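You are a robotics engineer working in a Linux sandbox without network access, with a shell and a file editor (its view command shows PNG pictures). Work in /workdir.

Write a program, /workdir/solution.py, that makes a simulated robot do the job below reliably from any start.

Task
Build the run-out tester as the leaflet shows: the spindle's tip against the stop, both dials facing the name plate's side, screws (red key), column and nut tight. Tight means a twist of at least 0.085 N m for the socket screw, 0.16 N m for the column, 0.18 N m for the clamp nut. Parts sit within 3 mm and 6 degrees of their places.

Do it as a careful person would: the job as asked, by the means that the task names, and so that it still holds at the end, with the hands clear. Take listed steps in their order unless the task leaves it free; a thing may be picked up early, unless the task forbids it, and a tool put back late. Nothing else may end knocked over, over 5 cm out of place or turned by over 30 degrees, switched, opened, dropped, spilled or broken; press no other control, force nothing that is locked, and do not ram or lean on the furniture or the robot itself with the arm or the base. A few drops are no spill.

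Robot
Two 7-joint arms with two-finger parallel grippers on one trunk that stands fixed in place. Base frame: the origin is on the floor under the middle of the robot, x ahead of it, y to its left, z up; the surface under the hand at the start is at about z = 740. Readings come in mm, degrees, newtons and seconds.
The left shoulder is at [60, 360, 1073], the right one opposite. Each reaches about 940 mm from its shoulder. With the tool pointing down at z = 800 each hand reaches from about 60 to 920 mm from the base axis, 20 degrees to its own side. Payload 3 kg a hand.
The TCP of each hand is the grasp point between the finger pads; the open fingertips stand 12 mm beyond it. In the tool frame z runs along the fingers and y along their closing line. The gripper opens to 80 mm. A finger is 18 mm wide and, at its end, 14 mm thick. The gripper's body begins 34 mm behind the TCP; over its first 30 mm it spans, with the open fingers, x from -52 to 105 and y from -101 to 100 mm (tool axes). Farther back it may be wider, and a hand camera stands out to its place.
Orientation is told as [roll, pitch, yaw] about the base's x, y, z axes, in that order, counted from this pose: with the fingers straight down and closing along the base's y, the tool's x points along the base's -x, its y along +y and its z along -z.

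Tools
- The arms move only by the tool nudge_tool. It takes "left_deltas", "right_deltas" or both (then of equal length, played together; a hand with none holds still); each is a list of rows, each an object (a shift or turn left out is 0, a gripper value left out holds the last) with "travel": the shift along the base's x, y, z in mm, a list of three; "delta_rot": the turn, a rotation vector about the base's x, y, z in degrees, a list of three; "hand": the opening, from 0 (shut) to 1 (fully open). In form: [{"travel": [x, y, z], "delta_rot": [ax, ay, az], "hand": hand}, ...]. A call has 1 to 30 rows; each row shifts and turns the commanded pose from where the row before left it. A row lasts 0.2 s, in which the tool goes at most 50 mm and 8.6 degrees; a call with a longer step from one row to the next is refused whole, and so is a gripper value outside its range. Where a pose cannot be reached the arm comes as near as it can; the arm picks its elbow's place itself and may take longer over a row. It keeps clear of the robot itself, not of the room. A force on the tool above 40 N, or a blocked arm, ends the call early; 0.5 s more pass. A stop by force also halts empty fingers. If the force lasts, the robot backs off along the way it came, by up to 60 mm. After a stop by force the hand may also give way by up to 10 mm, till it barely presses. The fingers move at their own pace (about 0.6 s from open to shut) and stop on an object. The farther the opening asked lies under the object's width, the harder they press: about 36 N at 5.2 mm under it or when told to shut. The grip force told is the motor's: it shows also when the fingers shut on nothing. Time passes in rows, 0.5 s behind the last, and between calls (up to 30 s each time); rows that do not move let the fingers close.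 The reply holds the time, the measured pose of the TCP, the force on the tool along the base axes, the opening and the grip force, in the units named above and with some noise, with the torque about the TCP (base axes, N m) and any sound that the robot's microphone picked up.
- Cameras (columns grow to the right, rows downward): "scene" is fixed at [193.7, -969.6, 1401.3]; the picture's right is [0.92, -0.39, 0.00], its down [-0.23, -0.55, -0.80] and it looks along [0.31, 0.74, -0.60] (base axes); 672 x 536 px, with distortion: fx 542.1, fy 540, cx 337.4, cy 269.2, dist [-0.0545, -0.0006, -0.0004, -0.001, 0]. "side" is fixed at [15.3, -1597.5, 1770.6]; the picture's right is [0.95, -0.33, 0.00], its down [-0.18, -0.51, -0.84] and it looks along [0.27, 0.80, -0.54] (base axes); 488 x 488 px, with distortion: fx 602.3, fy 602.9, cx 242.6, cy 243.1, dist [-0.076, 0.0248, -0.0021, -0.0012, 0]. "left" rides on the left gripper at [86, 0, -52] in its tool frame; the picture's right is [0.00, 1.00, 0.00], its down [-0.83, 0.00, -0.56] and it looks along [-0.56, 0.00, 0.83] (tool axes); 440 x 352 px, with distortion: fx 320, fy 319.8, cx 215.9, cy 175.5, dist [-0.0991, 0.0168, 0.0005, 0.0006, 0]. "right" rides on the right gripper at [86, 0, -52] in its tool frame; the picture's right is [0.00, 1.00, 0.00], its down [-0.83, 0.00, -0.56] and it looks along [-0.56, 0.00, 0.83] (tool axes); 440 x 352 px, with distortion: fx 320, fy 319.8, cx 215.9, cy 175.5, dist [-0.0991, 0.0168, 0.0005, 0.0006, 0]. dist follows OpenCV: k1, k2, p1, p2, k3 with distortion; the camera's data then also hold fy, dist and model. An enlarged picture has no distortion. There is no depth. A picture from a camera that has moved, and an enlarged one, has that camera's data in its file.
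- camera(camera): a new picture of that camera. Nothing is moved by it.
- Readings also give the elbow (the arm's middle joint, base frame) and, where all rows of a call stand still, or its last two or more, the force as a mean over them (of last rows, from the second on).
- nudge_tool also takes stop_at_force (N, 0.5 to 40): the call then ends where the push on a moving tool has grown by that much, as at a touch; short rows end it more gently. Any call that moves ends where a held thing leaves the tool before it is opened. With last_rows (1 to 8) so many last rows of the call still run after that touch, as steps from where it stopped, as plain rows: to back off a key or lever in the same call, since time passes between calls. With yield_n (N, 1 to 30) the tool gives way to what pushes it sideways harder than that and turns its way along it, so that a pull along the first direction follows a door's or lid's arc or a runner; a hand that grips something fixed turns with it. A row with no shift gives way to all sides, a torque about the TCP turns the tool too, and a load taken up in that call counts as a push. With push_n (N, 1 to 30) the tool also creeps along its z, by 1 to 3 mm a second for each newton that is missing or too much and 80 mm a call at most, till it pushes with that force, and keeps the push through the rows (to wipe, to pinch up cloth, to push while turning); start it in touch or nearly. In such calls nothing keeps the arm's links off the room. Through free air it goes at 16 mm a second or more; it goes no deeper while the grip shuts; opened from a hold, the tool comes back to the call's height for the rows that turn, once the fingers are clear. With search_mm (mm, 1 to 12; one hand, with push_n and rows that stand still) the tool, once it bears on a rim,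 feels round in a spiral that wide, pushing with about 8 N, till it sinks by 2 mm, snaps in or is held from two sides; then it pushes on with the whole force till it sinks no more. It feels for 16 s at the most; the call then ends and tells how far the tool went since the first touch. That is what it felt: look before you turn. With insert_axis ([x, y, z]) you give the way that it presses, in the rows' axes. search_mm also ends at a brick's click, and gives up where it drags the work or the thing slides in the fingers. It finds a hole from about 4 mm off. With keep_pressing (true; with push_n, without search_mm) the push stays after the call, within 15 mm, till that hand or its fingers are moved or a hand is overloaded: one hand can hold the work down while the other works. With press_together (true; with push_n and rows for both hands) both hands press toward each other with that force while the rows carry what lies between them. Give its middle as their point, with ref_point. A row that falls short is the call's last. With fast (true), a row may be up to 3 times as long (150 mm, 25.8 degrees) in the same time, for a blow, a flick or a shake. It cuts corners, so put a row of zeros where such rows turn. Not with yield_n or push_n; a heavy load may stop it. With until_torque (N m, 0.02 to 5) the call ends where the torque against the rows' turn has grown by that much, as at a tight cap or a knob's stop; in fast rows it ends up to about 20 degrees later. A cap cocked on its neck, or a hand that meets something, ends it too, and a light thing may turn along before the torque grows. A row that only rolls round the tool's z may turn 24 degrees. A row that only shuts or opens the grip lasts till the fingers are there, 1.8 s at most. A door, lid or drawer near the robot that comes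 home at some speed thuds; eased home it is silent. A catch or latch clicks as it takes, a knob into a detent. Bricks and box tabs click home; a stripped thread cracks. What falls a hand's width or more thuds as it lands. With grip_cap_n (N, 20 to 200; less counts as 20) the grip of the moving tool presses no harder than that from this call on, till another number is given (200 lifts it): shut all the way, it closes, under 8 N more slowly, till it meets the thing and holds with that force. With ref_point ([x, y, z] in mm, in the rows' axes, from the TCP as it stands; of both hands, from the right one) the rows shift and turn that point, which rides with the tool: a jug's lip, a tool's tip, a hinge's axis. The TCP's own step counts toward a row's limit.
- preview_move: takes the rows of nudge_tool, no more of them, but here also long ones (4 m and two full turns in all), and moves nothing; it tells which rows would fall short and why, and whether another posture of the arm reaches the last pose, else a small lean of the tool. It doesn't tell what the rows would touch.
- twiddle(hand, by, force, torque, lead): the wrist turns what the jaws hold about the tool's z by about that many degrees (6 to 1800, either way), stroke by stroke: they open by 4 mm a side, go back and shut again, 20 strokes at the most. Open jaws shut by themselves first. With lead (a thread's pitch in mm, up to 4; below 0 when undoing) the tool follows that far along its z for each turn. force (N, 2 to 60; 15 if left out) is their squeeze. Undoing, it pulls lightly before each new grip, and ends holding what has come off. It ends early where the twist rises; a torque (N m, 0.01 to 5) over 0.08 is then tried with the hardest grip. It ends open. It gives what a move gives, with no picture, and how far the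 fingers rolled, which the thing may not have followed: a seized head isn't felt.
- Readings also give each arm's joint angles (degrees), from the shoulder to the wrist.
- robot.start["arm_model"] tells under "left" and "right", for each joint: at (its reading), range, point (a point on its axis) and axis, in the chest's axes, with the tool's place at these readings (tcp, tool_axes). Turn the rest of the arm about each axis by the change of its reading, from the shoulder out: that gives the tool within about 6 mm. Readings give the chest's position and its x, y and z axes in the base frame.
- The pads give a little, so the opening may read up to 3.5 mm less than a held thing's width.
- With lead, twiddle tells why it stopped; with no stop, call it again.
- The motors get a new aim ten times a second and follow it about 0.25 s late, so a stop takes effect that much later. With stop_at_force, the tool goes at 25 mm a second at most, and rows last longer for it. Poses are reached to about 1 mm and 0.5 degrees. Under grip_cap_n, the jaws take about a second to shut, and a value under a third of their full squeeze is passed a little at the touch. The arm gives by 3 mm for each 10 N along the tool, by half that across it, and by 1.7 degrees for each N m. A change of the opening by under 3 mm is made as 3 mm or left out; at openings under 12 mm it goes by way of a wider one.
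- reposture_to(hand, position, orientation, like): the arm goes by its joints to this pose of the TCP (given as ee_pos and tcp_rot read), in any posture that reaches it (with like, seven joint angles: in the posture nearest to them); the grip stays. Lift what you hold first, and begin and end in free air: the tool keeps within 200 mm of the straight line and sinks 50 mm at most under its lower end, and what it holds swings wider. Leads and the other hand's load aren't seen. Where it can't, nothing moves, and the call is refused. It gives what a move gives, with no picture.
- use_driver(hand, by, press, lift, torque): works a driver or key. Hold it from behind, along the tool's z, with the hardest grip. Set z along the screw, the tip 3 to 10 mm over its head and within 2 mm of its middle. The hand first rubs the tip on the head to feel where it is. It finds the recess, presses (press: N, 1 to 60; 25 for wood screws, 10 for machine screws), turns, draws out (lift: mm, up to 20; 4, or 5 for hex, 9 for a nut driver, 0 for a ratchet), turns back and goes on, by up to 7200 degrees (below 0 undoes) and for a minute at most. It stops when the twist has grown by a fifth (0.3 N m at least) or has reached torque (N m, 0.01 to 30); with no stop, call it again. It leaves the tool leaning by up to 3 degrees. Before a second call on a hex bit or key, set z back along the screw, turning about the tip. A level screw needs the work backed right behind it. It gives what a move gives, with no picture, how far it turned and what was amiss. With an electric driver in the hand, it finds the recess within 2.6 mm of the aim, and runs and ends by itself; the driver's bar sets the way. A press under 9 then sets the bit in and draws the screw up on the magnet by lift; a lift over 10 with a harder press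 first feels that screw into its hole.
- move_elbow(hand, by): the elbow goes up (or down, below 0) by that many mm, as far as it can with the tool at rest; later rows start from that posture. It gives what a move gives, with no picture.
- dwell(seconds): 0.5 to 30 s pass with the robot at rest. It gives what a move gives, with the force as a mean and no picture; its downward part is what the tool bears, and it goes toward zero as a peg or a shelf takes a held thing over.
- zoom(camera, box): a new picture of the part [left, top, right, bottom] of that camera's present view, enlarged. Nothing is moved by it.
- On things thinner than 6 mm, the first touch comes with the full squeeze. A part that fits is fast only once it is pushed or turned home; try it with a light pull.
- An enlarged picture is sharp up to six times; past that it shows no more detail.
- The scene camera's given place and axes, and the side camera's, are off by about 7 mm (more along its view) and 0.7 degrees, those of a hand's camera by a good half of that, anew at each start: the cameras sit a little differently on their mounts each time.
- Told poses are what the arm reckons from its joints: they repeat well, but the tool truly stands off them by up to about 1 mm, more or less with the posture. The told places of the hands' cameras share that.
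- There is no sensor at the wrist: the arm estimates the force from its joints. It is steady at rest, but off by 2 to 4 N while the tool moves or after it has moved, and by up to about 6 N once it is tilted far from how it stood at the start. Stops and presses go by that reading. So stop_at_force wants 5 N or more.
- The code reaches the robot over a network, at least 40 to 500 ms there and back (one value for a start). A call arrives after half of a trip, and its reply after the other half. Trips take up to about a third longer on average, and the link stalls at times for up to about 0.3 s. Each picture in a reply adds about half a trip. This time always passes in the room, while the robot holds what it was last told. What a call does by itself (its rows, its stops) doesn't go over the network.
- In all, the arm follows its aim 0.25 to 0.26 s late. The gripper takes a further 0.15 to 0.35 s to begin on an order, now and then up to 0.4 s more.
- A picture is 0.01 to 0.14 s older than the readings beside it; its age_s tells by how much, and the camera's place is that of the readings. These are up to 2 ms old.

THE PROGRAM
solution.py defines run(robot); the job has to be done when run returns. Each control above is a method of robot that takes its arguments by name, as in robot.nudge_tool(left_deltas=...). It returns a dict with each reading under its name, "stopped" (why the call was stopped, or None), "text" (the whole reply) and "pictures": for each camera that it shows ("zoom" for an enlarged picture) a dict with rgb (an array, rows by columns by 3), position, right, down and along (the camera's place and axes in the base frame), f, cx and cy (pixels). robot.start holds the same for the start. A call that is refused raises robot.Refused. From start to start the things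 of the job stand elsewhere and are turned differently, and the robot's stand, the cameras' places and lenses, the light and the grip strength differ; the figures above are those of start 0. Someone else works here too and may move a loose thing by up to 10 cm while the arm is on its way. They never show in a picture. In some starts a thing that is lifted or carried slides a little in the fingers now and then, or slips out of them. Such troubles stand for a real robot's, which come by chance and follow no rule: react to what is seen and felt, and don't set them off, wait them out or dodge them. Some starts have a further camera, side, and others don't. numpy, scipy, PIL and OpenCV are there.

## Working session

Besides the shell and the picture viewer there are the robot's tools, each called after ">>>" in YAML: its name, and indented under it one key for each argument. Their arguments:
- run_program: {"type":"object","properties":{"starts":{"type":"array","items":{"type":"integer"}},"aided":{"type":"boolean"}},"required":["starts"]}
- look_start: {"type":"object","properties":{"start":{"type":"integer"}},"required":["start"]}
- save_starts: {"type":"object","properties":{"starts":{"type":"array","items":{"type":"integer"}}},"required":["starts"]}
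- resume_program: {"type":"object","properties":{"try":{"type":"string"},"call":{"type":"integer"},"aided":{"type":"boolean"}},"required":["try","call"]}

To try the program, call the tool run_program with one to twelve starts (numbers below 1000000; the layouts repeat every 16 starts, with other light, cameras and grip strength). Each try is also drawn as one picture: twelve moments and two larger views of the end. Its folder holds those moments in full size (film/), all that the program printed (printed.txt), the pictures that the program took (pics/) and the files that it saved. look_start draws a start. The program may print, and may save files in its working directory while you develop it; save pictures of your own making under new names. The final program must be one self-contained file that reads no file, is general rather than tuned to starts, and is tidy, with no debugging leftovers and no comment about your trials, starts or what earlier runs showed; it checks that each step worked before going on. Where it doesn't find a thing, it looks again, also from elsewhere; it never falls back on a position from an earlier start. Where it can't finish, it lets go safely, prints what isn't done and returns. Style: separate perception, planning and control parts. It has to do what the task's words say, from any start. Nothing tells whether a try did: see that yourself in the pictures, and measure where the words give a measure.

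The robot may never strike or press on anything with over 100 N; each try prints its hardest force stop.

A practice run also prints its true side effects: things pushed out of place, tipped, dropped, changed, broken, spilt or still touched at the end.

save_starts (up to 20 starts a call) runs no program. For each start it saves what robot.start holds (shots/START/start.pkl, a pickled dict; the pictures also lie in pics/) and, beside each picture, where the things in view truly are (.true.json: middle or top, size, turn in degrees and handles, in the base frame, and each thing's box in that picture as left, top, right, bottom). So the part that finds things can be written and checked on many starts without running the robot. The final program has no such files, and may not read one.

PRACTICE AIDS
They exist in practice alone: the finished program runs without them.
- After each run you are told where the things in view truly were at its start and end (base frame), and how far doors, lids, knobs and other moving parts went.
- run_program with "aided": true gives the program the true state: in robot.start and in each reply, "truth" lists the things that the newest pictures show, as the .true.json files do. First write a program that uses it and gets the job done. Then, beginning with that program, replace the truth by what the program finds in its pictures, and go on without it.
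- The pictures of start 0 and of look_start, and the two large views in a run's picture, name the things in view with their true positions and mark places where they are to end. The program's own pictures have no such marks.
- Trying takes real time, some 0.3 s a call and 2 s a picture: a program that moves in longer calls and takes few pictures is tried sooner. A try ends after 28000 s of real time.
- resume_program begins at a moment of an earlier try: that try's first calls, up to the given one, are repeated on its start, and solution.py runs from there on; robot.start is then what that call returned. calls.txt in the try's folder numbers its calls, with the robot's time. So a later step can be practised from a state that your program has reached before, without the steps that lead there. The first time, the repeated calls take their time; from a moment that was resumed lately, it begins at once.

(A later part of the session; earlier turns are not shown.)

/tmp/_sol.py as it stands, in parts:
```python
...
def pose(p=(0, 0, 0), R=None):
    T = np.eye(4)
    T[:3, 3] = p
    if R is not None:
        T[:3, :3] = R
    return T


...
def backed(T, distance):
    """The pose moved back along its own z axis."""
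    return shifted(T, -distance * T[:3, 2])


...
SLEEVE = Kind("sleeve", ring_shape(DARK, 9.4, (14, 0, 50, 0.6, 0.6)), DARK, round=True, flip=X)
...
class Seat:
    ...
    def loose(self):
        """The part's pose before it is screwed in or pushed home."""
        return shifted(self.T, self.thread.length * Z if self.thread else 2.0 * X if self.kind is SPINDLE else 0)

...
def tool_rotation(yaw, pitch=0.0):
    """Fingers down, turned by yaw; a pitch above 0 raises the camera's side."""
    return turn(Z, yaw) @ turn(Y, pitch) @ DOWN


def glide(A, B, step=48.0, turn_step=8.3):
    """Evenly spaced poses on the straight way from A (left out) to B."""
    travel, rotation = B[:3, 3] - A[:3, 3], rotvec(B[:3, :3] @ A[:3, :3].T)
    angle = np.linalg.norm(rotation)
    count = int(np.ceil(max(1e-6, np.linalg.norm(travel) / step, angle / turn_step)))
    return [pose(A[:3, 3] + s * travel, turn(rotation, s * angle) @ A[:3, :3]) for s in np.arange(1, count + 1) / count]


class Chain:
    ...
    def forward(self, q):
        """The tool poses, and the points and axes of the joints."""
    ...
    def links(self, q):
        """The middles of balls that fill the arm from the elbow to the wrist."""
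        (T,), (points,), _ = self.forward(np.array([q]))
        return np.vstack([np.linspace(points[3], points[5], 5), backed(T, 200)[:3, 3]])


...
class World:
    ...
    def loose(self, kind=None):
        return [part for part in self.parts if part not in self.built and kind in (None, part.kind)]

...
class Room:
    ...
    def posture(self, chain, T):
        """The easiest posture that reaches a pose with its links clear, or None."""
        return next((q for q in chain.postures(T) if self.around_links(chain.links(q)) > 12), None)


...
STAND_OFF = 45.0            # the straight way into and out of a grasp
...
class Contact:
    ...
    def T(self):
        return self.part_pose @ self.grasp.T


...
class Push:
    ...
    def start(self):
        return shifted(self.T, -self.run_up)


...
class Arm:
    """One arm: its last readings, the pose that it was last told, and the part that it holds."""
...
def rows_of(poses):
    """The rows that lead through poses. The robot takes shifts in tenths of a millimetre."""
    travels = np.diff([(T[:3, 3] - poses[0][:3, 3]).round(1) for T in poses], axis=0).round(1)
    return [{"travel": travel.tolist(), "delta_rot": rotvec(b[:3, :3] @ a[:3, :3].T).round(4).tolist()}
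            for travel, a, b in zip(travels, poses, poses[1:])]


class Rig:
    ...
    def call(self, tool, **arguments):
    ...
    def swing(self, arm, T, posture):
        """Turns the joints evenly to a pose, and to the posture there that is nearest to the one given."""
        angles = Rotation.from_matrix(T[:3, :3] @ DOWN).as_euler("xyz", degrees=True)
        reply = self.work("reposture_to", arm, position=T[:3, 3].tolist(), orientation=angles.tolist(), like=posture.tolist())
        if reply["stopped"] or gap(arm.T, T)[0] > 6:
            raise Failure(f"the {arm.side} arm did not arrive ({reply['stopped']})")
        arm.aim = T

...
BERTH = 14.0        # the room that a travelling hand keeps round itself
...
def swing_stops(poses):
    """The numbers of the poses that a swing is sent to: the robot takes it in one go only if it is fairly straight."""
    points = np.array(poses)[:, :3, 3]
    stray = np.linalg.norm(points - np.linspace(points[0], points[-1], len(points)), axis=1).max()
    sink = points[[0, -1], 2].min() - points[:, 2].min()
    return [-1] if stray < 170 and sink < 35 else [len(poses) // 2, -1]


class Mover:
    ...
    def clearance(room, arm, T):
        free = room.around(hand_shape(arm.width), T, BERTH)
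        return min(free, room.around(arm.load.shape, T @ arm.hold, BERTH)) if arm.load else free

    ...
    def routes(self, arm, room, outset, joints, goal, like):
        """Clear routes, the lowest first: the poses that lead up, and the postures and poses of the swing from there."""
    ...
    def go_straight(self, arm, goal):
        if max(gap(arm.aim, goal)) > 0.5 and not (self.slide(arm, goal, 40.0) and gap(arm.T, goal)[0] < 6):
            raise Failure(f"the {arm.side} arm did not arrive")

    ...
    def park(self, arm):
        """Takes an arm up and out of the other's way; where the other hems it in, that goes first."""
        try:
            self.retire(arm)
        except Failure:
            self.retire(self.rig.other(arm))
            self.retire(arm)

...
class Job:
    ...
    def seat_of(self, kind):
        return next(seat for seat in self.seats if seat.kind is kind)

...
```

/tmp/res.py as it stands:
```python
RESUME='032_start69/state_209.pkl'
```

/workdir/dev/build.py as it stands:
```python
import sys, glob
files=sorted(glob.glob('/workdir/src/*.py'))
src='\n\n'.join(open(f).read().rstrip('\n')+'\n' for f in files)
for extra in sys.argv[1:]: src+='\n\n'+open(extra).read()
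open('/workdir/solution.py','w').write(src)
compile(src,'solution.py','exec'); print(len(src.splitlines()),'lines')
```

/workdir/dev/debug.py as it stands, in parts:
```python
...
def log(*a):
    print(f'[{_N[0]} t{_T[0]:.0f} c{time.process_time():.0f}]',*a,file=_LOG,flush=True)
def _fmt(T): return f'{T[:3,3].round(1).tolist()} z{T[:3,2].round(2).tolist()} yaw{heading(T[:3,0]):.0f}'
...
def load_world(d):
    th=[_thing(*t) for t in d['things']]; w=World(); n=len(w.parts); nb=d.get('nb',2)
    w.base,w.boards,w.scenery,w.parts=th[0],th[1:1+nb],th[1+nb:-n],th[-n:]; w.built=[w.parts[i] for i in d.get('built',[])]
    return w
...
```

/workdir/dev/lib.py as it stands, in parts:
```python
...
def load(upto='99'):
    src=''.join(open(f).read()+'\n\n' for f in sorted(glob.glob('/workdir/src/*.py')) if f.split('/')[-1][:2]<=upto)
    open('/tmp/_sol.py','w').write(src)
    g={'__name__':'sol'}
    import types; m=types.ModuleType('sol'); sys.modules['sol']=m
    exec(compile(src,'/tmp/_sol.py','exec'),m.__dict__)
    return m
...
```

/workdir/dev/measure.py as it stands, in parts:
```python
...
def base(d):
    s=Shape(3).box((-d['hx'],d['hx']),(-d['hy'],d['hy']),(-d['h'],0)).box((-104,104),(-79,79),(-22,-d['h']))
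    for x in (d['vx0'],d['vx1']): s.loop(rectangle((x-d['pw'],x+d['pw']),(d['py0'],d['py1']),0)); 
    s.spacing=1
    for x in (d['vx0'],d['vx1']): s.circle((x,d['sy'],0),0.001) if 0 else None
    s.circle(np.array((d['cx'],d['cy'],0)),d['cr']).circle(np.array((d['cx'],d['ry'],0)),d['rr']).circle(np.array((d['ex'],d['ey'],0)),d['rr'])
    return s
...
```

```bash
cd /workdir && cat dev/dry.py; cat dev/b.sh; ls runs/032_start74/*.pkl | tr '\n' ' '
```

```text
"""Dry robot: kinematics only; perception is taken as right."""
import sys,time,types,os,traceback; sys.path.insert(0,'/workdir/dev'); from lib import *
S=load(); import sol; from sol import *
KINDS={k.name:k for k in PARTS+(BASE,VEE_BOARD,GAUGE_BOARD,LEAFLET)}
VERB=int(os.environ.get('V',0))
class Dry:
    class Refused(Exception): pass
    def __init__(s,n):
        s.start=dict(survey(n)['start']); 
        if 'pictures' not in s.start or 'left' not in s.start['pictures']: s.start['pictures']={}
        s.arms=None; s.t=0; s.calls=0; s.pics=0; s.repost=0; s.bad=[]
        for side in SIDES:
            T=pose(s.start[side+'_ee_pos'],DOWN); s.start['pictures'][side]=dict(position=apply(T,CAMERA_IN_TOOL[:3,3]))
        s.a={side:Arm(side,s.start) for side in SIDES}; s.meet=None
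    def reply(s,stopped=None,text=''):
        r=dict(stopped=stopped,text=text,t=s.t); s.calls+=1
        for side,a in s.a.items():
            r.update({side+'_ee_pos':a.T[:3,3],side+'_tcp_rot':Rotation.from_matrix(a.T[:3,:3]@DOWN).as_euler('xyz',degrees=True),side+'_joint angles':a.joints,side+'_contact_force':[0,0,0],side+'_wrist_torque':[0,0,0],side+'_grip_width':a.width,side+'_mean force':[0,0,0]})
        return r
    def nudge_tool(s,ref_point=None,**k):
        side='left' if 'left_deltas' in k else 'right'; a=s.a[side]
        assert len(k[side+'_deltas'])<=30
        for row in k[side+'_deltas']:
            rv=np.array(row.get('delta_rot',[0,0,0.])); assert np.linalg.norm(row.get('travel',0))<=50.001 and (np.linalg.norm(rv)<=8.6 or np.linalg.norm(np.cross(rv,a.T[:3,2]))<.3 and np.linalg.norm(rv)<=24),row
            a.T=pose(a.T[:3,3]+row.get('travel',0),Rotation.from_rotvec(rv,degrees=True).as_matrix()@a.T[:3,:3]); s.t+=.2
            (a.joints,),(left,)=a.chain.follow(a.joints[None],a.T,5)
            if left>3: s.bad.append(f'short {left:.0f}')
            if 'hand' in row: a.width=80*row['hand'] or s.meet or 0.
        s.t+=.8
        if 'until_torque' in k:
            s.free=getattr(s,'free',999)-sum(np.linalg.norm(r['delta_rot']) for r in k[side+'_deltas'])
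            if s.free<0: s.free=0; return s.reply('torque')
        return s.reply()
    def use_driver(s,**k): s.t+=100; return s.reply('the twist has grown')
    def preview_move(s,**k): s.calls+=1; return dict(text='every row is in reach')
    def reposture_to(s,hand,position,orientation,like):
        a=s.a[hand]; p0=a.T[:3,3]; a.T=pose(position,Rotation.from_euler('xyz',orientation,degrees=True).as_matrix()@DOWN); q=a.chain.follow(np.array([like]),a.T,8)[0][0]; s.t+=.9+max(np.abs(q-a.joints).max()/40,np.linalg.norm(p0-position)/300); a.joints=q; s.repost+=1; return s.reply()
def world_of(n):
    th=[Thing(KINDS[k] if isinstance(k,str) else Kind('rag',Shape(8,SOFT).solid(k),SOFT),T) for k,T in pickle.load(open(f'/workdir/data/world{n}.pkl','rb'))['things']]
    w=World(); k=len(w.parts); w.base,w.boards,w.scenery,w.parts=th[0],th[1:3],th[3:-k],th[-k:]
    for p in w.parts:
        if p.T is not None: w.set_down(p)
    return w
def _view(s,arm,points=None): s.rig.robot.pics+=1; return types.SimpleNamespace(eye=apply(arm.T,CAMERA_IN_TOOL[:3,3]))
def _confirm(s,part,point=None):
    arm=s.arm_for(part.centre); vs=[]
    for _ in range(2): s.go_and_see(arm,apply(part.T,some(part.shape.spots[0],40)),210+.4*part.shape.radius,vs,(part,)); vs.append(s.view(arm))
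    s.world.set_down(part); part.score=1; return True
Eyes.view=_view; Eyes.confirm=_confirm; Eyes.sight=lambda s,a,p:None; Eyes.in_hand=lambda s,a,v=None:None; Eyes.refit=lambda s,f,v,**k:None; Eyes.track=lambda s,v:None
Eyes.offset=lambda s,t,v,p:0*Z
_ci=Handler.close_in
def ci(s,part,c,T): s.rig.robot.meet=c.grasp.width; return _ci(s,part,c,T)
Handler.close_in=ci
def d(c): return f"{c.arm.side[0]} w{c.grasp.width:.0f} o{c.opening:.0f} lean{angle_between(c.T[:3,2],-Z):.0f} c{c.cost:.1f}"
def pl(p): return 'None' if p is None else f"{p.cost:.1f} {d(p.take)} | {d(p.put)}"+(f" HO lean{angle_between(p.give.T[:3,2],-Z):.0f}" if p.give else '')
NOTES=[]
def wrap(cls,name,after):
    f=getattr(cls,name)
    def g(s,*a,**k):
        t=time.time(); r=f(s,*a,**k); after(r,time.time()-t,*a); return r
    setattr(cls,name,g)
wrap(Planner,'plan',lambda r,t,part,*a: (VERB or r is None or r.cost>float(os.environ.get('C',6))) and NOTES.append(f'plan {part.kind.name} tilt{angle_between(part.T[:3,2],Z):.0f} {t:.0f}s '+pl(r)))
wrap(Planner,'aside',lambda r,t,part,*a: NOTES.append(f'aside {part.kind.name} {t:.0f}s '+pl(r)+(' rough' if r and r.take.grasp.rough else '')))
wrap(Planner,'pass_on',lambda r,t,*a: NOTES.append('pass_on '+pl(r)))

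def _ho(s,arm,seat):
    h=seat.thread.length if not getattr(seat,'seen',0) and seat.by_hand else 0; seat.seen=1; seat.part.T=s.world.base.T@shifted(seat.T,h*Z); s.rig.robot.free=h/seat.thread.pitch*360; s.rig.robot.meet=seat.thread.width; return h
Eyes.height_over=_ho; Eyes.shows=lambda s,p,v:True
_fa=Fitter.fingers_at
def fa(s,p): s.rig.robot.meet=0; return _fa(s,p)
Fitter.fingers_at=fa
wrap(Planner,'steadied_strokes',lambda r,t,*a: NOTES.append(f'steady {t:.0f}s '+(f'{r.arm.side} {r.span} {r.helper.arm.side} lean{angle_between(r.helper.T[:3,2],-Z):.0f} c{r.helper.cost:.1f} camz{r.helper.T[2,0]:.1f}' if r else 'NONE')))
wrap(Tightener,'turn_down',lambda r,t,seat,p: (VERB or p.span<75) and NOTES.append(f'strokes {seat.kind.name} {p.arm.side} {p.span}'))
def setup(n):
    robot=Dry(n); job=Job(robot); w=world_of(n); vars(job.world).update(vars(w)); job.surveyed=True
    key=job.key; key.T=job.world.holders(KEY)[0]
    return robot,job
if __name__=='__main__':
  for n in map(int,sys.argv[1:]):
    robot,job=setup(n); t0=time.time(); print('== layout',n,flush=True); w=job.world; fails=Counter()
    for words,action,args in iter(lambda: next(job.open_steps(),None),None):
        try:
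            if words.startswith('put in') and all(p.T is None for p in w.loose(args[0].kind)): fails[action,args]=9; raise Failure('missing')
            action(*args)
        except Failure as e:
            NOTES.append(f'FAIL {words}: {e} @'+'>'.join(x.name for x in traceback.extract_tb(e.__traceback__)[2:] if x.name not in ('g','ci')))
            fails[action,args]+=1
            if fails[action,args]<3: job.recover(args,fails[action,args]%2==0)
            else:
                for a in job.rig.arms: a.holds(None)
                if words.startswith('put in'): p=w.loose(args[0].kind)[0]; p.T=w.base.T@args[0].loose; job.note(args[0],p)
                elif args: args[0].finished=True
                else: job.key_out=False; job.key.T=w.holders(KEY)[0]; job.inspected|=words.startswith('check')
        for x in NOTES+robot.bad[:1]: print('  ',x,flush=True)
        NOTES.clear(); robot.bad.clear()
    job.withdraw()
    print(f'   sim {robot.t:.0f}s calls {robot.calls} pics {robot.pics} repost {robot.repost} cpu {time.time()-t0:.0f}',flush=True)
#!/bin/bash
# b.sh [run/state_N.pkl] : dev build, optionally resuming
cd /workdir; if [ -n "$1" ]; then echo "RESUME='$1'" > /tmp/res.py; else echo > /tmp/res.py; fi; shift
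python dev/build.py dev/debug.py /tmp/res.py "$@"
runs/032_start74/start.pkl runs/032_start74/state_0.pkl runs/032_start74/state_114.pkl runs/032_start74/state_162.pkl runs/032_start74/state_240.pkl runs/032_start74/state_327.pkl runs/032_start74/state_38.pkl runs/032_start74/state_419.pkl runs/032_start74/state_431.pkl runs/032_start74/state_445.pkl runs/032_start74/state_474.pkl runs/032_start74/state_501.pkl runs/032_start74/state_514.pkl runs/032_start74/state_541.pkl runs/032_start74/state_551.pkl runs/032_start74/state_655.pkl runs/032_start74/state_68.pkl runs/032_start74/state_724.pkl runs/032_start74/state_733.pkl runs/032_start74/state_753.pkl runs/032_start74/state_762.pkl runs/032_start74/state_782.pkl runs/032_start74/state_791.pkl runs/032_start74/state_97.pkl runs/032_start74/views.pkl 
```

```bash
cd /workdir && cat > dev/x_ref.py <<'E'
def main(job):
    rig,mover=job.rig,job.mover; L,R=rig.arms
    d=pickle.load(open('/workdir/runs/032_start74/state_724.pkl','rb')); vars(job.world).update(vars(load_world(d)))
    w=job.world; sleeve=w.loose(SLEEVE)[0]; seat=job.seat_of(SLEEVE)
    plan=job.handler.planner.plan(sleeve,[w.base.T@T for T in seat.poses()],seat.entry)
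    mover.park(L); mover.park(R)
    c=plan.take; goal=backed(c.T,STAND_OFF+20); arm=c.arm; room=mover.room(arm)
    log('R',R.joints,_fmt(R.T),'L',L.joints,'goal',_fmt(goal),c.posture.round())
    way,postures,poses=next(mover.routes(arm,room,arm.aim,arm.joints,goal,c.posture))
    log('stops',swing_stops(poses),len(poses))
    for k in np.linspace(0,len(poses)-1,9).astype(int)[1:]:
        try: rig.swing(arm,poses[k],postures[k]); ok='ok'
        except Failure as f: ok='NO'
        log(k,ok,poses[k][:3,3].round(),postures[k].round(),arm.joints.round(),'elbow',arm.chain.links(postures[k])[0].round())
    r=rig.call('preview_move',left_deltas=rows_of([arm.aim]+glide(arm.aim,poses[-1],100,25))); log(r['text'][:900])
    mover.park(L)
    rng=np.random.default_rng(int(abs(rig.robot.start['left_ee_pos'][0])*10)); n=0
    while n<45:
        arm=L; T=pose((rng.uniform(200,420),rng.uniform(-450,100),rng.uniform(900,980)),tool_rotation(rng.uniform(0,360),rng.uniform(-35,35)))
        room=mover.room(arm); q=room.posture(arm.chain,T)
        if q is None or mover.clearance(room,arm,T)<BERTH: continue
        route=next(mover.routes(arm,room,arm.aim,arm.joints,T,q),None)
        if route is None: continue
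        n+=1; way,postures,poses=route; q0=arm.joints
        for P in way: mover.go_straight(arm,P)
        try:
            for stop in swing_stops(poses): rig.swing(arm,poses[stop],postures[stop])
            ok=True
        except Failure as f: ok=False
        pickle.dump((ok,postures,arm.joints,R.joints),open('swings.pkl','ab'))
        if not ok: log('NO',poses[-1][:3,3].round(),postures[0].round(),postures[-1].round())
E
dev/b.sh "" dev/x_ref.py
```

```text
3504 lines
```

>>> run_program:
  starts: [74,75]

```text
start 74: the program ran to its end; ended at 155 s after 61 calls; force stops 0; side effects: none; picture: runs/037_start74/film.png
truly, at the start (base frame, mm): tester base middle [437.0, -49.0, 751.0], turned -146.0 degrees; vee block middle [367.0, 374.0, 767.0], turned -74.0 degrees; vee block middle [578.0, 308.0, 763.0], turned 78.0 degrees; end stop middle [432.0, 248.0, 782.0], turned -87.0 degrees; guide rod middle [435.0, 188.0, 800.0], turned -87.0 degrees; test spindle middle [516.0, 278.0, 770.0], turned 109.0 degrees; height sleeve middle [274.0, -370.0, 775.0], turned -44.0 degrees; gauge arm middle [317.0, -289.0, 766.0], turned 176.0 degrees; thrust washer middle [421.0, -479.0, 754.0], turned 44.0 degrees; dial indicator middle [273.0, -154.0, 749.0], turned 149.0 degrees; dial indicator middle [457.0, -392.0, 764.0], turned 18.0 degrees; socket screw middle [446.0, 387.0, 754.0], turned 31.0 degrees; socket screw middle [350.0, 289.0, 754.0], turned -115.0 degrees; column middle [476.0, -426.0, 761.0], turned 17.0 degrees; clamp nut middle [360.0, -397.0, 760.0], turned -57.0 degrees; run-out tester leaflet middle [737.0, -355.0, 873.0], turned -91.0 degrees
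truly, at the end (base frame, mm): tester base middle [437.0, -49.0, 751.0], turned -146.0 degrees; vee block middle [367.0, 374.0, 767.0], turned -74.0 degrees; vee block middle [578.0, 308.0, 763.0], turned 78.0 degrees; end stop middle [432.0, 248.0, 782.0], turned -87.0 degrees; guide rod middle [435.0, 188.0, 800.0], turned -87.0 degrees; test spindle middle [516.0, 278.0, 770.0], turned 109.0 degrees; height sleeve middle [274.0, -370.0, 775.0], turned -44.0 degrees; gauge arm middle [317.0, -289.0, 766.0], turned 176.0 degrees; thrust washer middle [421.0, -479.0, 754.0], turned 44.0 degrees; dial indicator middle [273.0, -154.0, 749.0], turned 149.0 degrees; dial indicator middle [457.0, -392.0, 764.0], turned 18.0 degrees; socket screw middle [446.0, 387.0, 754.0], turned 31.0 degrees; socket screw middle [350.0, 289.0, 754.0], turned -115.0 degrees; column middle [476.0, -426.0, 761.0], turned 17.0 degrees; clamp nut middle [360.0, -397.0, 760.0], turned -57.0 degrees; red tee key middle [320.0, 182.0, 806.0], turned -87.0 degrees

start 75: the program ran to its end; ended at 186 s after 59 calls; force stops 0; side effects: none; picture: runs/037_start75/film.png
truly, at the start (base frame, mm): tester base middle [444.0, 46.0, 751.0], turned -163.0 degrees; vee block middle [261.0, 524.0, 747.0], turned -32.0 degrees; vee block middle [396.0, 515.0, 762.0], turned 175.0 degrees; end stop middle [434.0, 333.0, 782.0], turned -89.0 degrees; guide rod middle [435.0, 273.0, 800.0], turned -89.0 degrees; test spindle middle [519.0, 359.0, 770.0], turned 43.0 degrees; height sleeve middle [486.0, -388.0, 754.0], turned -1.0 degrees; gauge arm middle [314.0, -164.0, 766.0], turned 179.0 degrees; thrust washer middle [508.0, -97.0, 754.0], turned 103.0 degrees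; dial indicator middle [478.0, -297.0, 759.0], turned 177.0 degrees; dial indicator middle [257.0, -389.0, 749.0], turned -113.0 degrees; socket screw middle [455.0, 422.0, 754.0], turned 131.0 degrees; socket screw middle [370.0, 384.0, 754.0], turned 114.0 degrees; column middle [391.0, -332.0, 761.0], turned 20.0 degrees; clamp nut middle [368.0, -270.0, 760.0], turned 158.0 degrees; red tee key middle [320.0, 271.0, 806.0], turned -89.0 degrees
truly, at the end (base frame, mm): tester base middle [444.0, 46.0, 751.0], turned -163.0 degrees; vee block middle [261.0, 524.0, 747.0], turned -32.0 degrees; vee block middle [396.0, 515.0, 762.0], turned 175.0 degrees; end stop middle [434.0, 333.0, 782.0], turned -89.0 degrees; guide rod middle [435.0, 273.0, 800.0], turned -89.0 degrees; test spindle middle [519.0, 359.0, 770.0], turned 43.0 degrees; height sleeve middle [486.0, -388.0, 754.0], turned -1.0 degrees; gauge arm middle [314.0, -164.0, 766.0], turned 179.0 degrees; thrust washer middle [508.0, -97.0, 754.0], turned 103.0 degrees; dial indicator middle [478.0, -297.0, 759.0], turned 177.0 degrees; dial indicator middle [257.0, -389.0, 749.0], turned -113.0 degrees; socket screw middle [455.0, 422.0, 754.0], turned 131.0 degrees; socket screw middle [370.0, 384.0, 754.0], turned 114.0 degrees; column middle [391.0, -332.0, 761.0], turned 20.0 degrees; clamp nut middle [368.0, -270.0, 760.0], turned 158.0 degrees; gauge board middle [405.0, -220.0, 768.0], turned -91.0 degrees
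```

```bash
cd /workdir; cut -c1-900 runs/037_start74/log.txt; cut -c1-300 runs/037_start75/log.txt | grep -v "REFUSED"
```

```text
[0 t0 c12] plan sleeve 3.8 l w28 o40 lean0 c0.2 G[0.0, 0.0, 51.0] | l w28 o40 lean0 c0.0 G[0.0, 0.0, 51.0]
[2 t16 c12] R [-19.9 -45.2  -0.1 130.1   0.   94.8  13.3] [340.2, -461.9, 1263.8] z[0.0, -0.0, -1.0] yaw147 L [-19.5 -45.   -0.2 130.   -0.2  95.   17.9] goal [274.7, -370.2, 866.0] z[0.0, 0.0, -1.0] yaw-15 [  72.   60.    2.   67.   -2.   54. -120.]
[2 t16 c12] stops [33, -1] 67
[3 t18 c12] 8 ok [ 423.  415. 1263.] [ -8. -33.   0. 123.  -0.  91.   1.] [ -8. -33.  -0. 123.  -0.  91.   1.] elbow [ -43.  345. 1383.]
[4 t19 c12] 16 ok [ 498.  339. 1248.] [  3. -21.   0. 115.  -1.  86. -16.] [  2. -21.   0. 115.  -0.  86. -16.] elbow [  22.  361. 1397.]
[5 t20 c12] 24 ok [ 554.  236. 1219.] [ 14. -10.   1. 108.  -1.  82. -32.] [ 10. -10.   4. 108.  -0.  82. -33.] elbow [  88.  352. 1398.]
[6 t22 c12] 33 ok [ 581.   96. 1170.] [ 26.   4.   1.  99.  -1.  77. -51.] [ 16.   4.  11.  99.  -2.  77. -51.] elbow [ 152.  313. 1383.]
[7 t24 c12] 41 ok [ 566.  -39. 1113.] [ 37.  16.   1.  92.  -1.  73. -68.] [ 38.  16.   0.  92.  -1.  73. -68.] elbow [ 190.  258. 1355.]
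[8 t25 c12] 49 ok [ 510. -169. 1043.] [ 49.  27.   2.  84.  -2.  68. -85.] [ 47.  28.   4.  84.  -3.  68. -84.] elbow [ 203.  194. 1315.]
[9 t26 c12] 57 ok [ 417. -281.  964.] [  60.   39.    2.   77.   -2.   64. -102.] [  61.   39.    0.   77.   -1.   64. -102.] elbow [ 191.  131. 1265.]
[10 t26 c12] REFUSED reposture_to was refused: it found no way there; nothing moved
[10 t26 c12] 66 NO [ 275. -370.  866.] [  72.   53.    2.   68.   -2.   59. -120.] [  61.   39.    0.   77.   -1.   64. -102.] elbow [ 149.   72. 1200.]
[11 t26 c12] every row is in reach
[19 t47 c12] REFUSED reposture_to was refused: it found no way there; nothing moved
[19 t47 c12] NO [ 252. -394.  904.] [  64.   35.    5.   88.   -4.   58. -107.] [72. 41.  4. 94. -2. 14. -3.]
[23 t54 c12] REFUSED reposture_to was refused: it found no way there; nothing moved
[23 t54 c12] NO [290.  85. 956.] [ 50.   7.  -0. 132.  29.  64.  37.] [-31. -73.  83. 139.  42.  90. 105.]
[24 t54 c12] REFUSED reposture_to was refused: it found no way there; nothing moved
[24 t54 c12] NO [ 248. -442.  906.] [ 10. -33.  41. 135.  35.  77.  72.] [  78.   53.   -0.   67.  -14.   42. -144.]
[26 t62 c12] REFUSED reposture_to was refused: it found no way there; nothing moved
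[26 t62 c12] NO [ 209. -370.  971.] [  60.   27.   11.   97.  -12.   75. -194.] [ 86.  30.  -8. 100. -18.  24.  37.]
[29 t69 c12] REFUSED reposture_to was refused: it found no way there; nothing moved
[29 t69 c12] NO [ 285. -367.  919.] [ 61.  53.   3.  52.   2. 108.   9.] [ 66.  38.   8.  97.  15.  19. -34.]
[38 t94 c13] REFUSED reposture_to was refused: it found no way there; nothing moved
[38 t94 c13] NO [ 238. -338.  917.] [  58.   20.    6.  108.   14.   80. -155.] [74. 43.  3. 77. -1. 65. 11.]
[39 t94 c13] REFUSED reposture_to was refused: it found no way there; nothing moved
[39 t94 c13] NO [ 225. -317.  929.] [  58.   20.    6.  108.   14.   80. -155.] [  70.   38.    5.   83.    8.   65. -125.]
[46 t110 c13] REFUSED reposture_to was refused: it found no way there; nothing moved
[46 t110 c13] NO [ 281. -302.  956.] [-23. -48.  94. 128.  19.  59.  92.] [ 74.  35.  -0.  85. -12.  64. -67.]
[55 t139 c13] REFUSED reposture_to was refused: it found no way there; nothing moved
[55 t139 c13] NO [ 309. -352.  957.] [ 53. -25.   3. 160. -11.  51. -55.] [ 73.  39.  -0.  80. -11.  53.  55.]
[57 t142 c13] REFUSED reposture_to was refused: it found no way there; nothing moved
[57 t142 c13] NO [ 234. -298.  958.] [  51.    5.    0.  134.   -9.   33. -142.] [ 72.  28.   4.  97.  -0.  53. -35.]
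[61 t155 c13] end MB 97 grip None base [437.6, -48.5, 762.5] z[-0.0, -0.0, 1.0] yaw-146
[0 t0 c12] plan sleeve 3.8 l w28 o40 lean0 c0.2 G[0.0, 0.0, 51.0] | l w28 o40 lean0 c0.0 G[0.0, 0.0, 51.0]
[2 t16 c12] R [-19.5 -45.2  -0.3 130.2  -0.2  94.9  22. ] [339.7, -461.7, 1262.9] z[0.0, -0.0, -1.0] yaw138 L [-19.8 -45.1  -0.1 130.1  -0.1  94.8   7.3] goal [274.7, -370.2, 866.0] z[0.0, 0.0, -1.0] yaw-165 [73. 60.  1. 67. -1. 54. 89.]
[2 t16 c12] stops [33, -1] 67
[3 t17 c12] 8 ok [ 423.  415. 1262.] [ -9. -33.   0. 123.  -0.  91.  17.] [ -8. -33.   0. 122.  -0.  90.  17.] elbow [ -43.  345. 1383.]
[4 t19 c12] 16 ok [ 498.  339. 1248.] [  3. -21.   0. 115.  -0.  86.  27.] [  2. -21.   0. 115.  -0.  86.  27.] elbow [  22.  362. 1397.]
[5 t20 c12] 24 ok [ 554.  236. 1219.] [ 14. -10.   0. 108.  -0.  82.  37.] [ 13.  -9.   2. 108.  -0.  82.  37.] elbow [  88.  353. 1398.]
[6 t22 c12] 33 ok [ 581.   96. 1170.] [27.  4.  0. 99. -0. 77. 48.] [18.  4.  9. 99. -1. 77. 49.] elbow [ 152.  313. 1383.]
[7 t23 c12] 41 ok [ 566.  -38. 1113.] [38. 16.  1. 92. -1. 73. 58.] [38. 16.  1. 92. -1. 73. 58.] elbow [ 190.  258. 1355.]
[8 t24 c12] 49 ok [ 511. -168. 1043.] [49. 27.  1. 84. -1. 68. 68.] [49. 27.  1. 84. -1. 68. 68.] elbow [ 203.  194. 1315.]
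[9 t25 c12] 57 ok [ 417. -281.  964.] [60. 39.  1. 77. -1. 64. 78.] [60. 39.  1. 77. -1. 64. 78.] elbow [ 190.  130. 1265.]
[10 t25 c12] 66 NO [ 275. -370.  866.] [73. 53.  1. 68. -1. 59. 89.] [60. 39.  1. 77. -1. 64. 78.] elbow [ 147.   72. 1199.]
[11 t25 c12] every row is in reach
[34 t101 c13] NO [297. -78. 908.] [  63.   24.    3.  106.   -0.   51. -146.] [-35. -63.  98. 124.  41.  67.  92.]
[40 t120 c13] NO [ 208. -290.  935.] [ 66.  29.   3.  97. -10.  87. -11.] [ 68.  23.  10. 117.  20.  19. -42.]
[53 t166 c13] NO [ 243. -333.  929.] [ 73.  15.   0. 118. -15.  54. -50.] [ 69.  37.   5.  87.   8.  55. -83.]
[59 t186 c13] end MB 97 grip None base [437.6, -48.5, 762.5] z[-0.0, -0.0, 1.0] yaw-146
```

```bash
cd /workdir && cat > /tmp/t.py <<'E'
import sys; sys.path.insert(0,'/workdir/dev')
from rv import *
rows=[]
for run in ('037_start74','037_start75'):
    st=pickle.load(open(f'runs/{run}/start.pkl','rb')) if os.path.exists(f'runs/{run}/start.pkl') else pickle.load(open(f'runs/032_start{run[-2:]}/start.pkl','rb'))
    L=Arm('left',st); f=open(f'runs/{run}/swings.pkl','rb')
    while True:
        try: ok,P,qa,qr=pickle.load(f)
        except EOFError: break
        T,pts,_=L.chain.forward(P)
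        best=(1e9,)
        for k in range(len(P)):
            line=np.vstack([np.linspace(pts[k,1],pts[k,2],6),np.linspace(pts[k,3],pts[k,5],12)])
            r=np.hypot(line[:,0],line[:,1]); i=r.argmin()
            best=min(best,(r[i],k/len(P),*line[i].round()))
        rows.append((round(best[0]),ok,round(best[1],1),best[2:],P[-1].round().tolist()))
for r in sorted(rows)[:42]: print(r[0],r[1],r[2],np.array(r[3]),r[4])
print([r[0] for r in sorted(rows)[42:] if not r[1]])
E
sed -i '1a import os' /tmp/t.py; python /tmp/t.py
```

```text
20 False 0.9 [  13.   15. 1201.] [-35.0, -63.0, 98.0, 124.0, 41.0, 67.0, 92.0]
25 False 0.0 [  19.   17. 1219.] [74.0, 35.0, -0.0, 85.0, -12.0, 64.0, -67.0]
29 True 1.0 [  25.   13. 1198.] [-23.0, -47.0, 94.0, 128.0, 19.0, 59.0, 92.0]
71 False 1.0 [  11.   70. 1161.] [-31.0, -73.0, 83.0, 139.0, 42.0, 90.0, 105.0]
116 False 1.0 [ 109.   40. 1254.] [86.0, 30.0, -8.0, 100.0, -18.0, 24.0, 37.0]
133 False 1.0 [ 130.   31. 1186.] [78.0, 53.0, -0.0, 67.0, -14.0, 42.0, -144.0]
135 True 0.0 [ 122.   58. 1387.] [57.0, -27.0, 9.0, 164.0, -3.0, 44.0, 101.0]
143 True 0.0 [ 130.   58. 1394.] [45.0, -3.0, 1.0, 136.0, -3.0, 73.0, -5.0]
150 False 0.9 [ 146.   33. 1225.] [68.0, 23.0, 10.0, 117.0, 20.0, 19.0, -42.0]
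153 False 1.0 [ 150.   29. 1227.] [74.0, 43.0, 3.0, 77.0, -1.0, 65.0, 11.0]
156 False 0.9 [ 151.   42. 1216.] [72.0, 41.0, 4.0, 94.0, -2.0, 14.0, -3.0]
158 False 0.9 [ 149.   52. 1272.] [72.0, 28.0, 4.0, 97.0, -0.0, 53.0, -35.0]
161 False 0.1 [ 153.   51. 1261.] [69.0, 37.0, 5.0, 87.0, 8.0, 55.0, -83.0]
162 True 0.0 [ 151.   59. 1263.] [54.0, -1.0, -1.0, 148.0, 33.0, 2.0, -35.0]
163 True 0.9 [ 152.   59. 1263.] [71.0, 15.0, 2.0, 118.0, -15.0, 55.0, -50.0]
164 True 0.9 [ 159.   38. 1200.] [70.0, 19.0, 3.0, 126.0, -3.0, 12.0, -178.0]
165 False 0.9 [ 158.   47. 1247.] [70.0, 38.0, 5.0, 83.0, 8.0, 65.0, -125.0]
166 False 1.0 [ 160.   44. 1245.] [73.0, 39.0, -0.0, 80.0, -11.0, 53.0, 55.0]
166 True 0.9 [ 157.   55. 1263.] [73.0, 36.0, -0.0, 81.0, -11.0, 72.0, -47.0]
169 True 0.0 [ 159.   56. 1263.] [57.0, 4.0, 2.0, 133.0, -1.0, 34.0, -176.0]
169 True 0.0 [ 164.   40. 1200.] [61.0, 20.0, 3.0, 108.0, 14.0, 80.0, -156.0]
172 True 0.0 [ 164.   51. 1230.] [61.0, 29.0, 2.0, 96.0, -1.0, 53.0, 9.0]
172 True 0.0 [ 165.   51. 1211.] [64.0, 54.0, 1.0, 55.0, -0.0, 71.0, -56.0]
172 True 0.9 [ 164.   51. 1230.] [69.0, 1.0, 2.0, 135.0, 26.0, 37.0, -77.0]
173 True 0.8 [ 166.   50. 1261.] [69.0, 14.0, 3.0, 120.0, -6.0, 80.0, -187.0]
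173 True 1.0 [ 169.   37. 1238.] [70.0, 42.0, 2.0, 74.0, -2.0, 56.0, -178.0]
174 True 0.0 [ 163.   60. 1223.] [65.0, -1.0, 2.0, 146.0, -1.0, 34.0, -127.0]
174 True 1.0 [ 162.   63. 1286.] [69.0, 26.0, 3.0, 95.0, 3.0, 63.0, 40.0]
174 True 1.0 [ 166.   52. 1211.] [70.0, 49.0, 3.0, 68.0, 1.0, 72.0, 17.0]
175 True 0.9 [ 164.   60. 1223.] [67.0, -6.0, 3.0, 141.0, -9.0, 47.0, -72.0]
177 True 0.0 [ 165.   64. 1286.] [52.0, -25.0, 4.0, 160.0, -11.0, 51.0, -55.0]
178 True 0.0 [ 173.   42. 1246.] [64.0, 41.0, 1.0, 77.0, -2.0, 56.0, 9.0]
181 False 1.0 [ 179.   32. 1216.] [66.0, 38.0, 8.0, 97.0, 15.0, 19.0, -34.0]
181 True 0.0 [ 167.   71. 1264.] [61.0, 11.0, 3.0, 122.0, 21.0, 67.0, -143.0]
182 True 0.0 [ 174.   55. 1233.] [67.0, 35.0, 2.0, 88.0, -2.0, 58.0, -108.0]
183 True 0.9 [ 174.   55. 1233.] [67.0, 13.0, 3.0, 125.0, -11.0, 26.0, 23.0]
184 True 1.0 [ 170.   72. 1264.] [66.0, 27.0, 5.0, 106.0, 6.0, 29.0, -21.0]
187 True 1.0 [ 173.   71. 1174.] [69.0, 57.0, -3.0, 52.0, -5.0, 49.0, 17.0]
188 True 0.0 [ 167.   86. 1264.] [61.0, 53.0, 2.0, 52.0, 3.0, 108.0, 9.0]
188 True 1.0 [ 168.   86. 1264.] [69.0, 38.0, -2.0, 78.0, -16.0, 81.0, -44.0]
189 True 0.0 [ 175.   72. 1174.] [68.0, 29.0, 1.0, 97.0, -9.0, 87.0, -12.0]
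189 True 0.0 [ 179.   60. 1223.] [58.0, -9.0, -0.0, 145.0, 31.0, 47.0, 71.0]
[]
```

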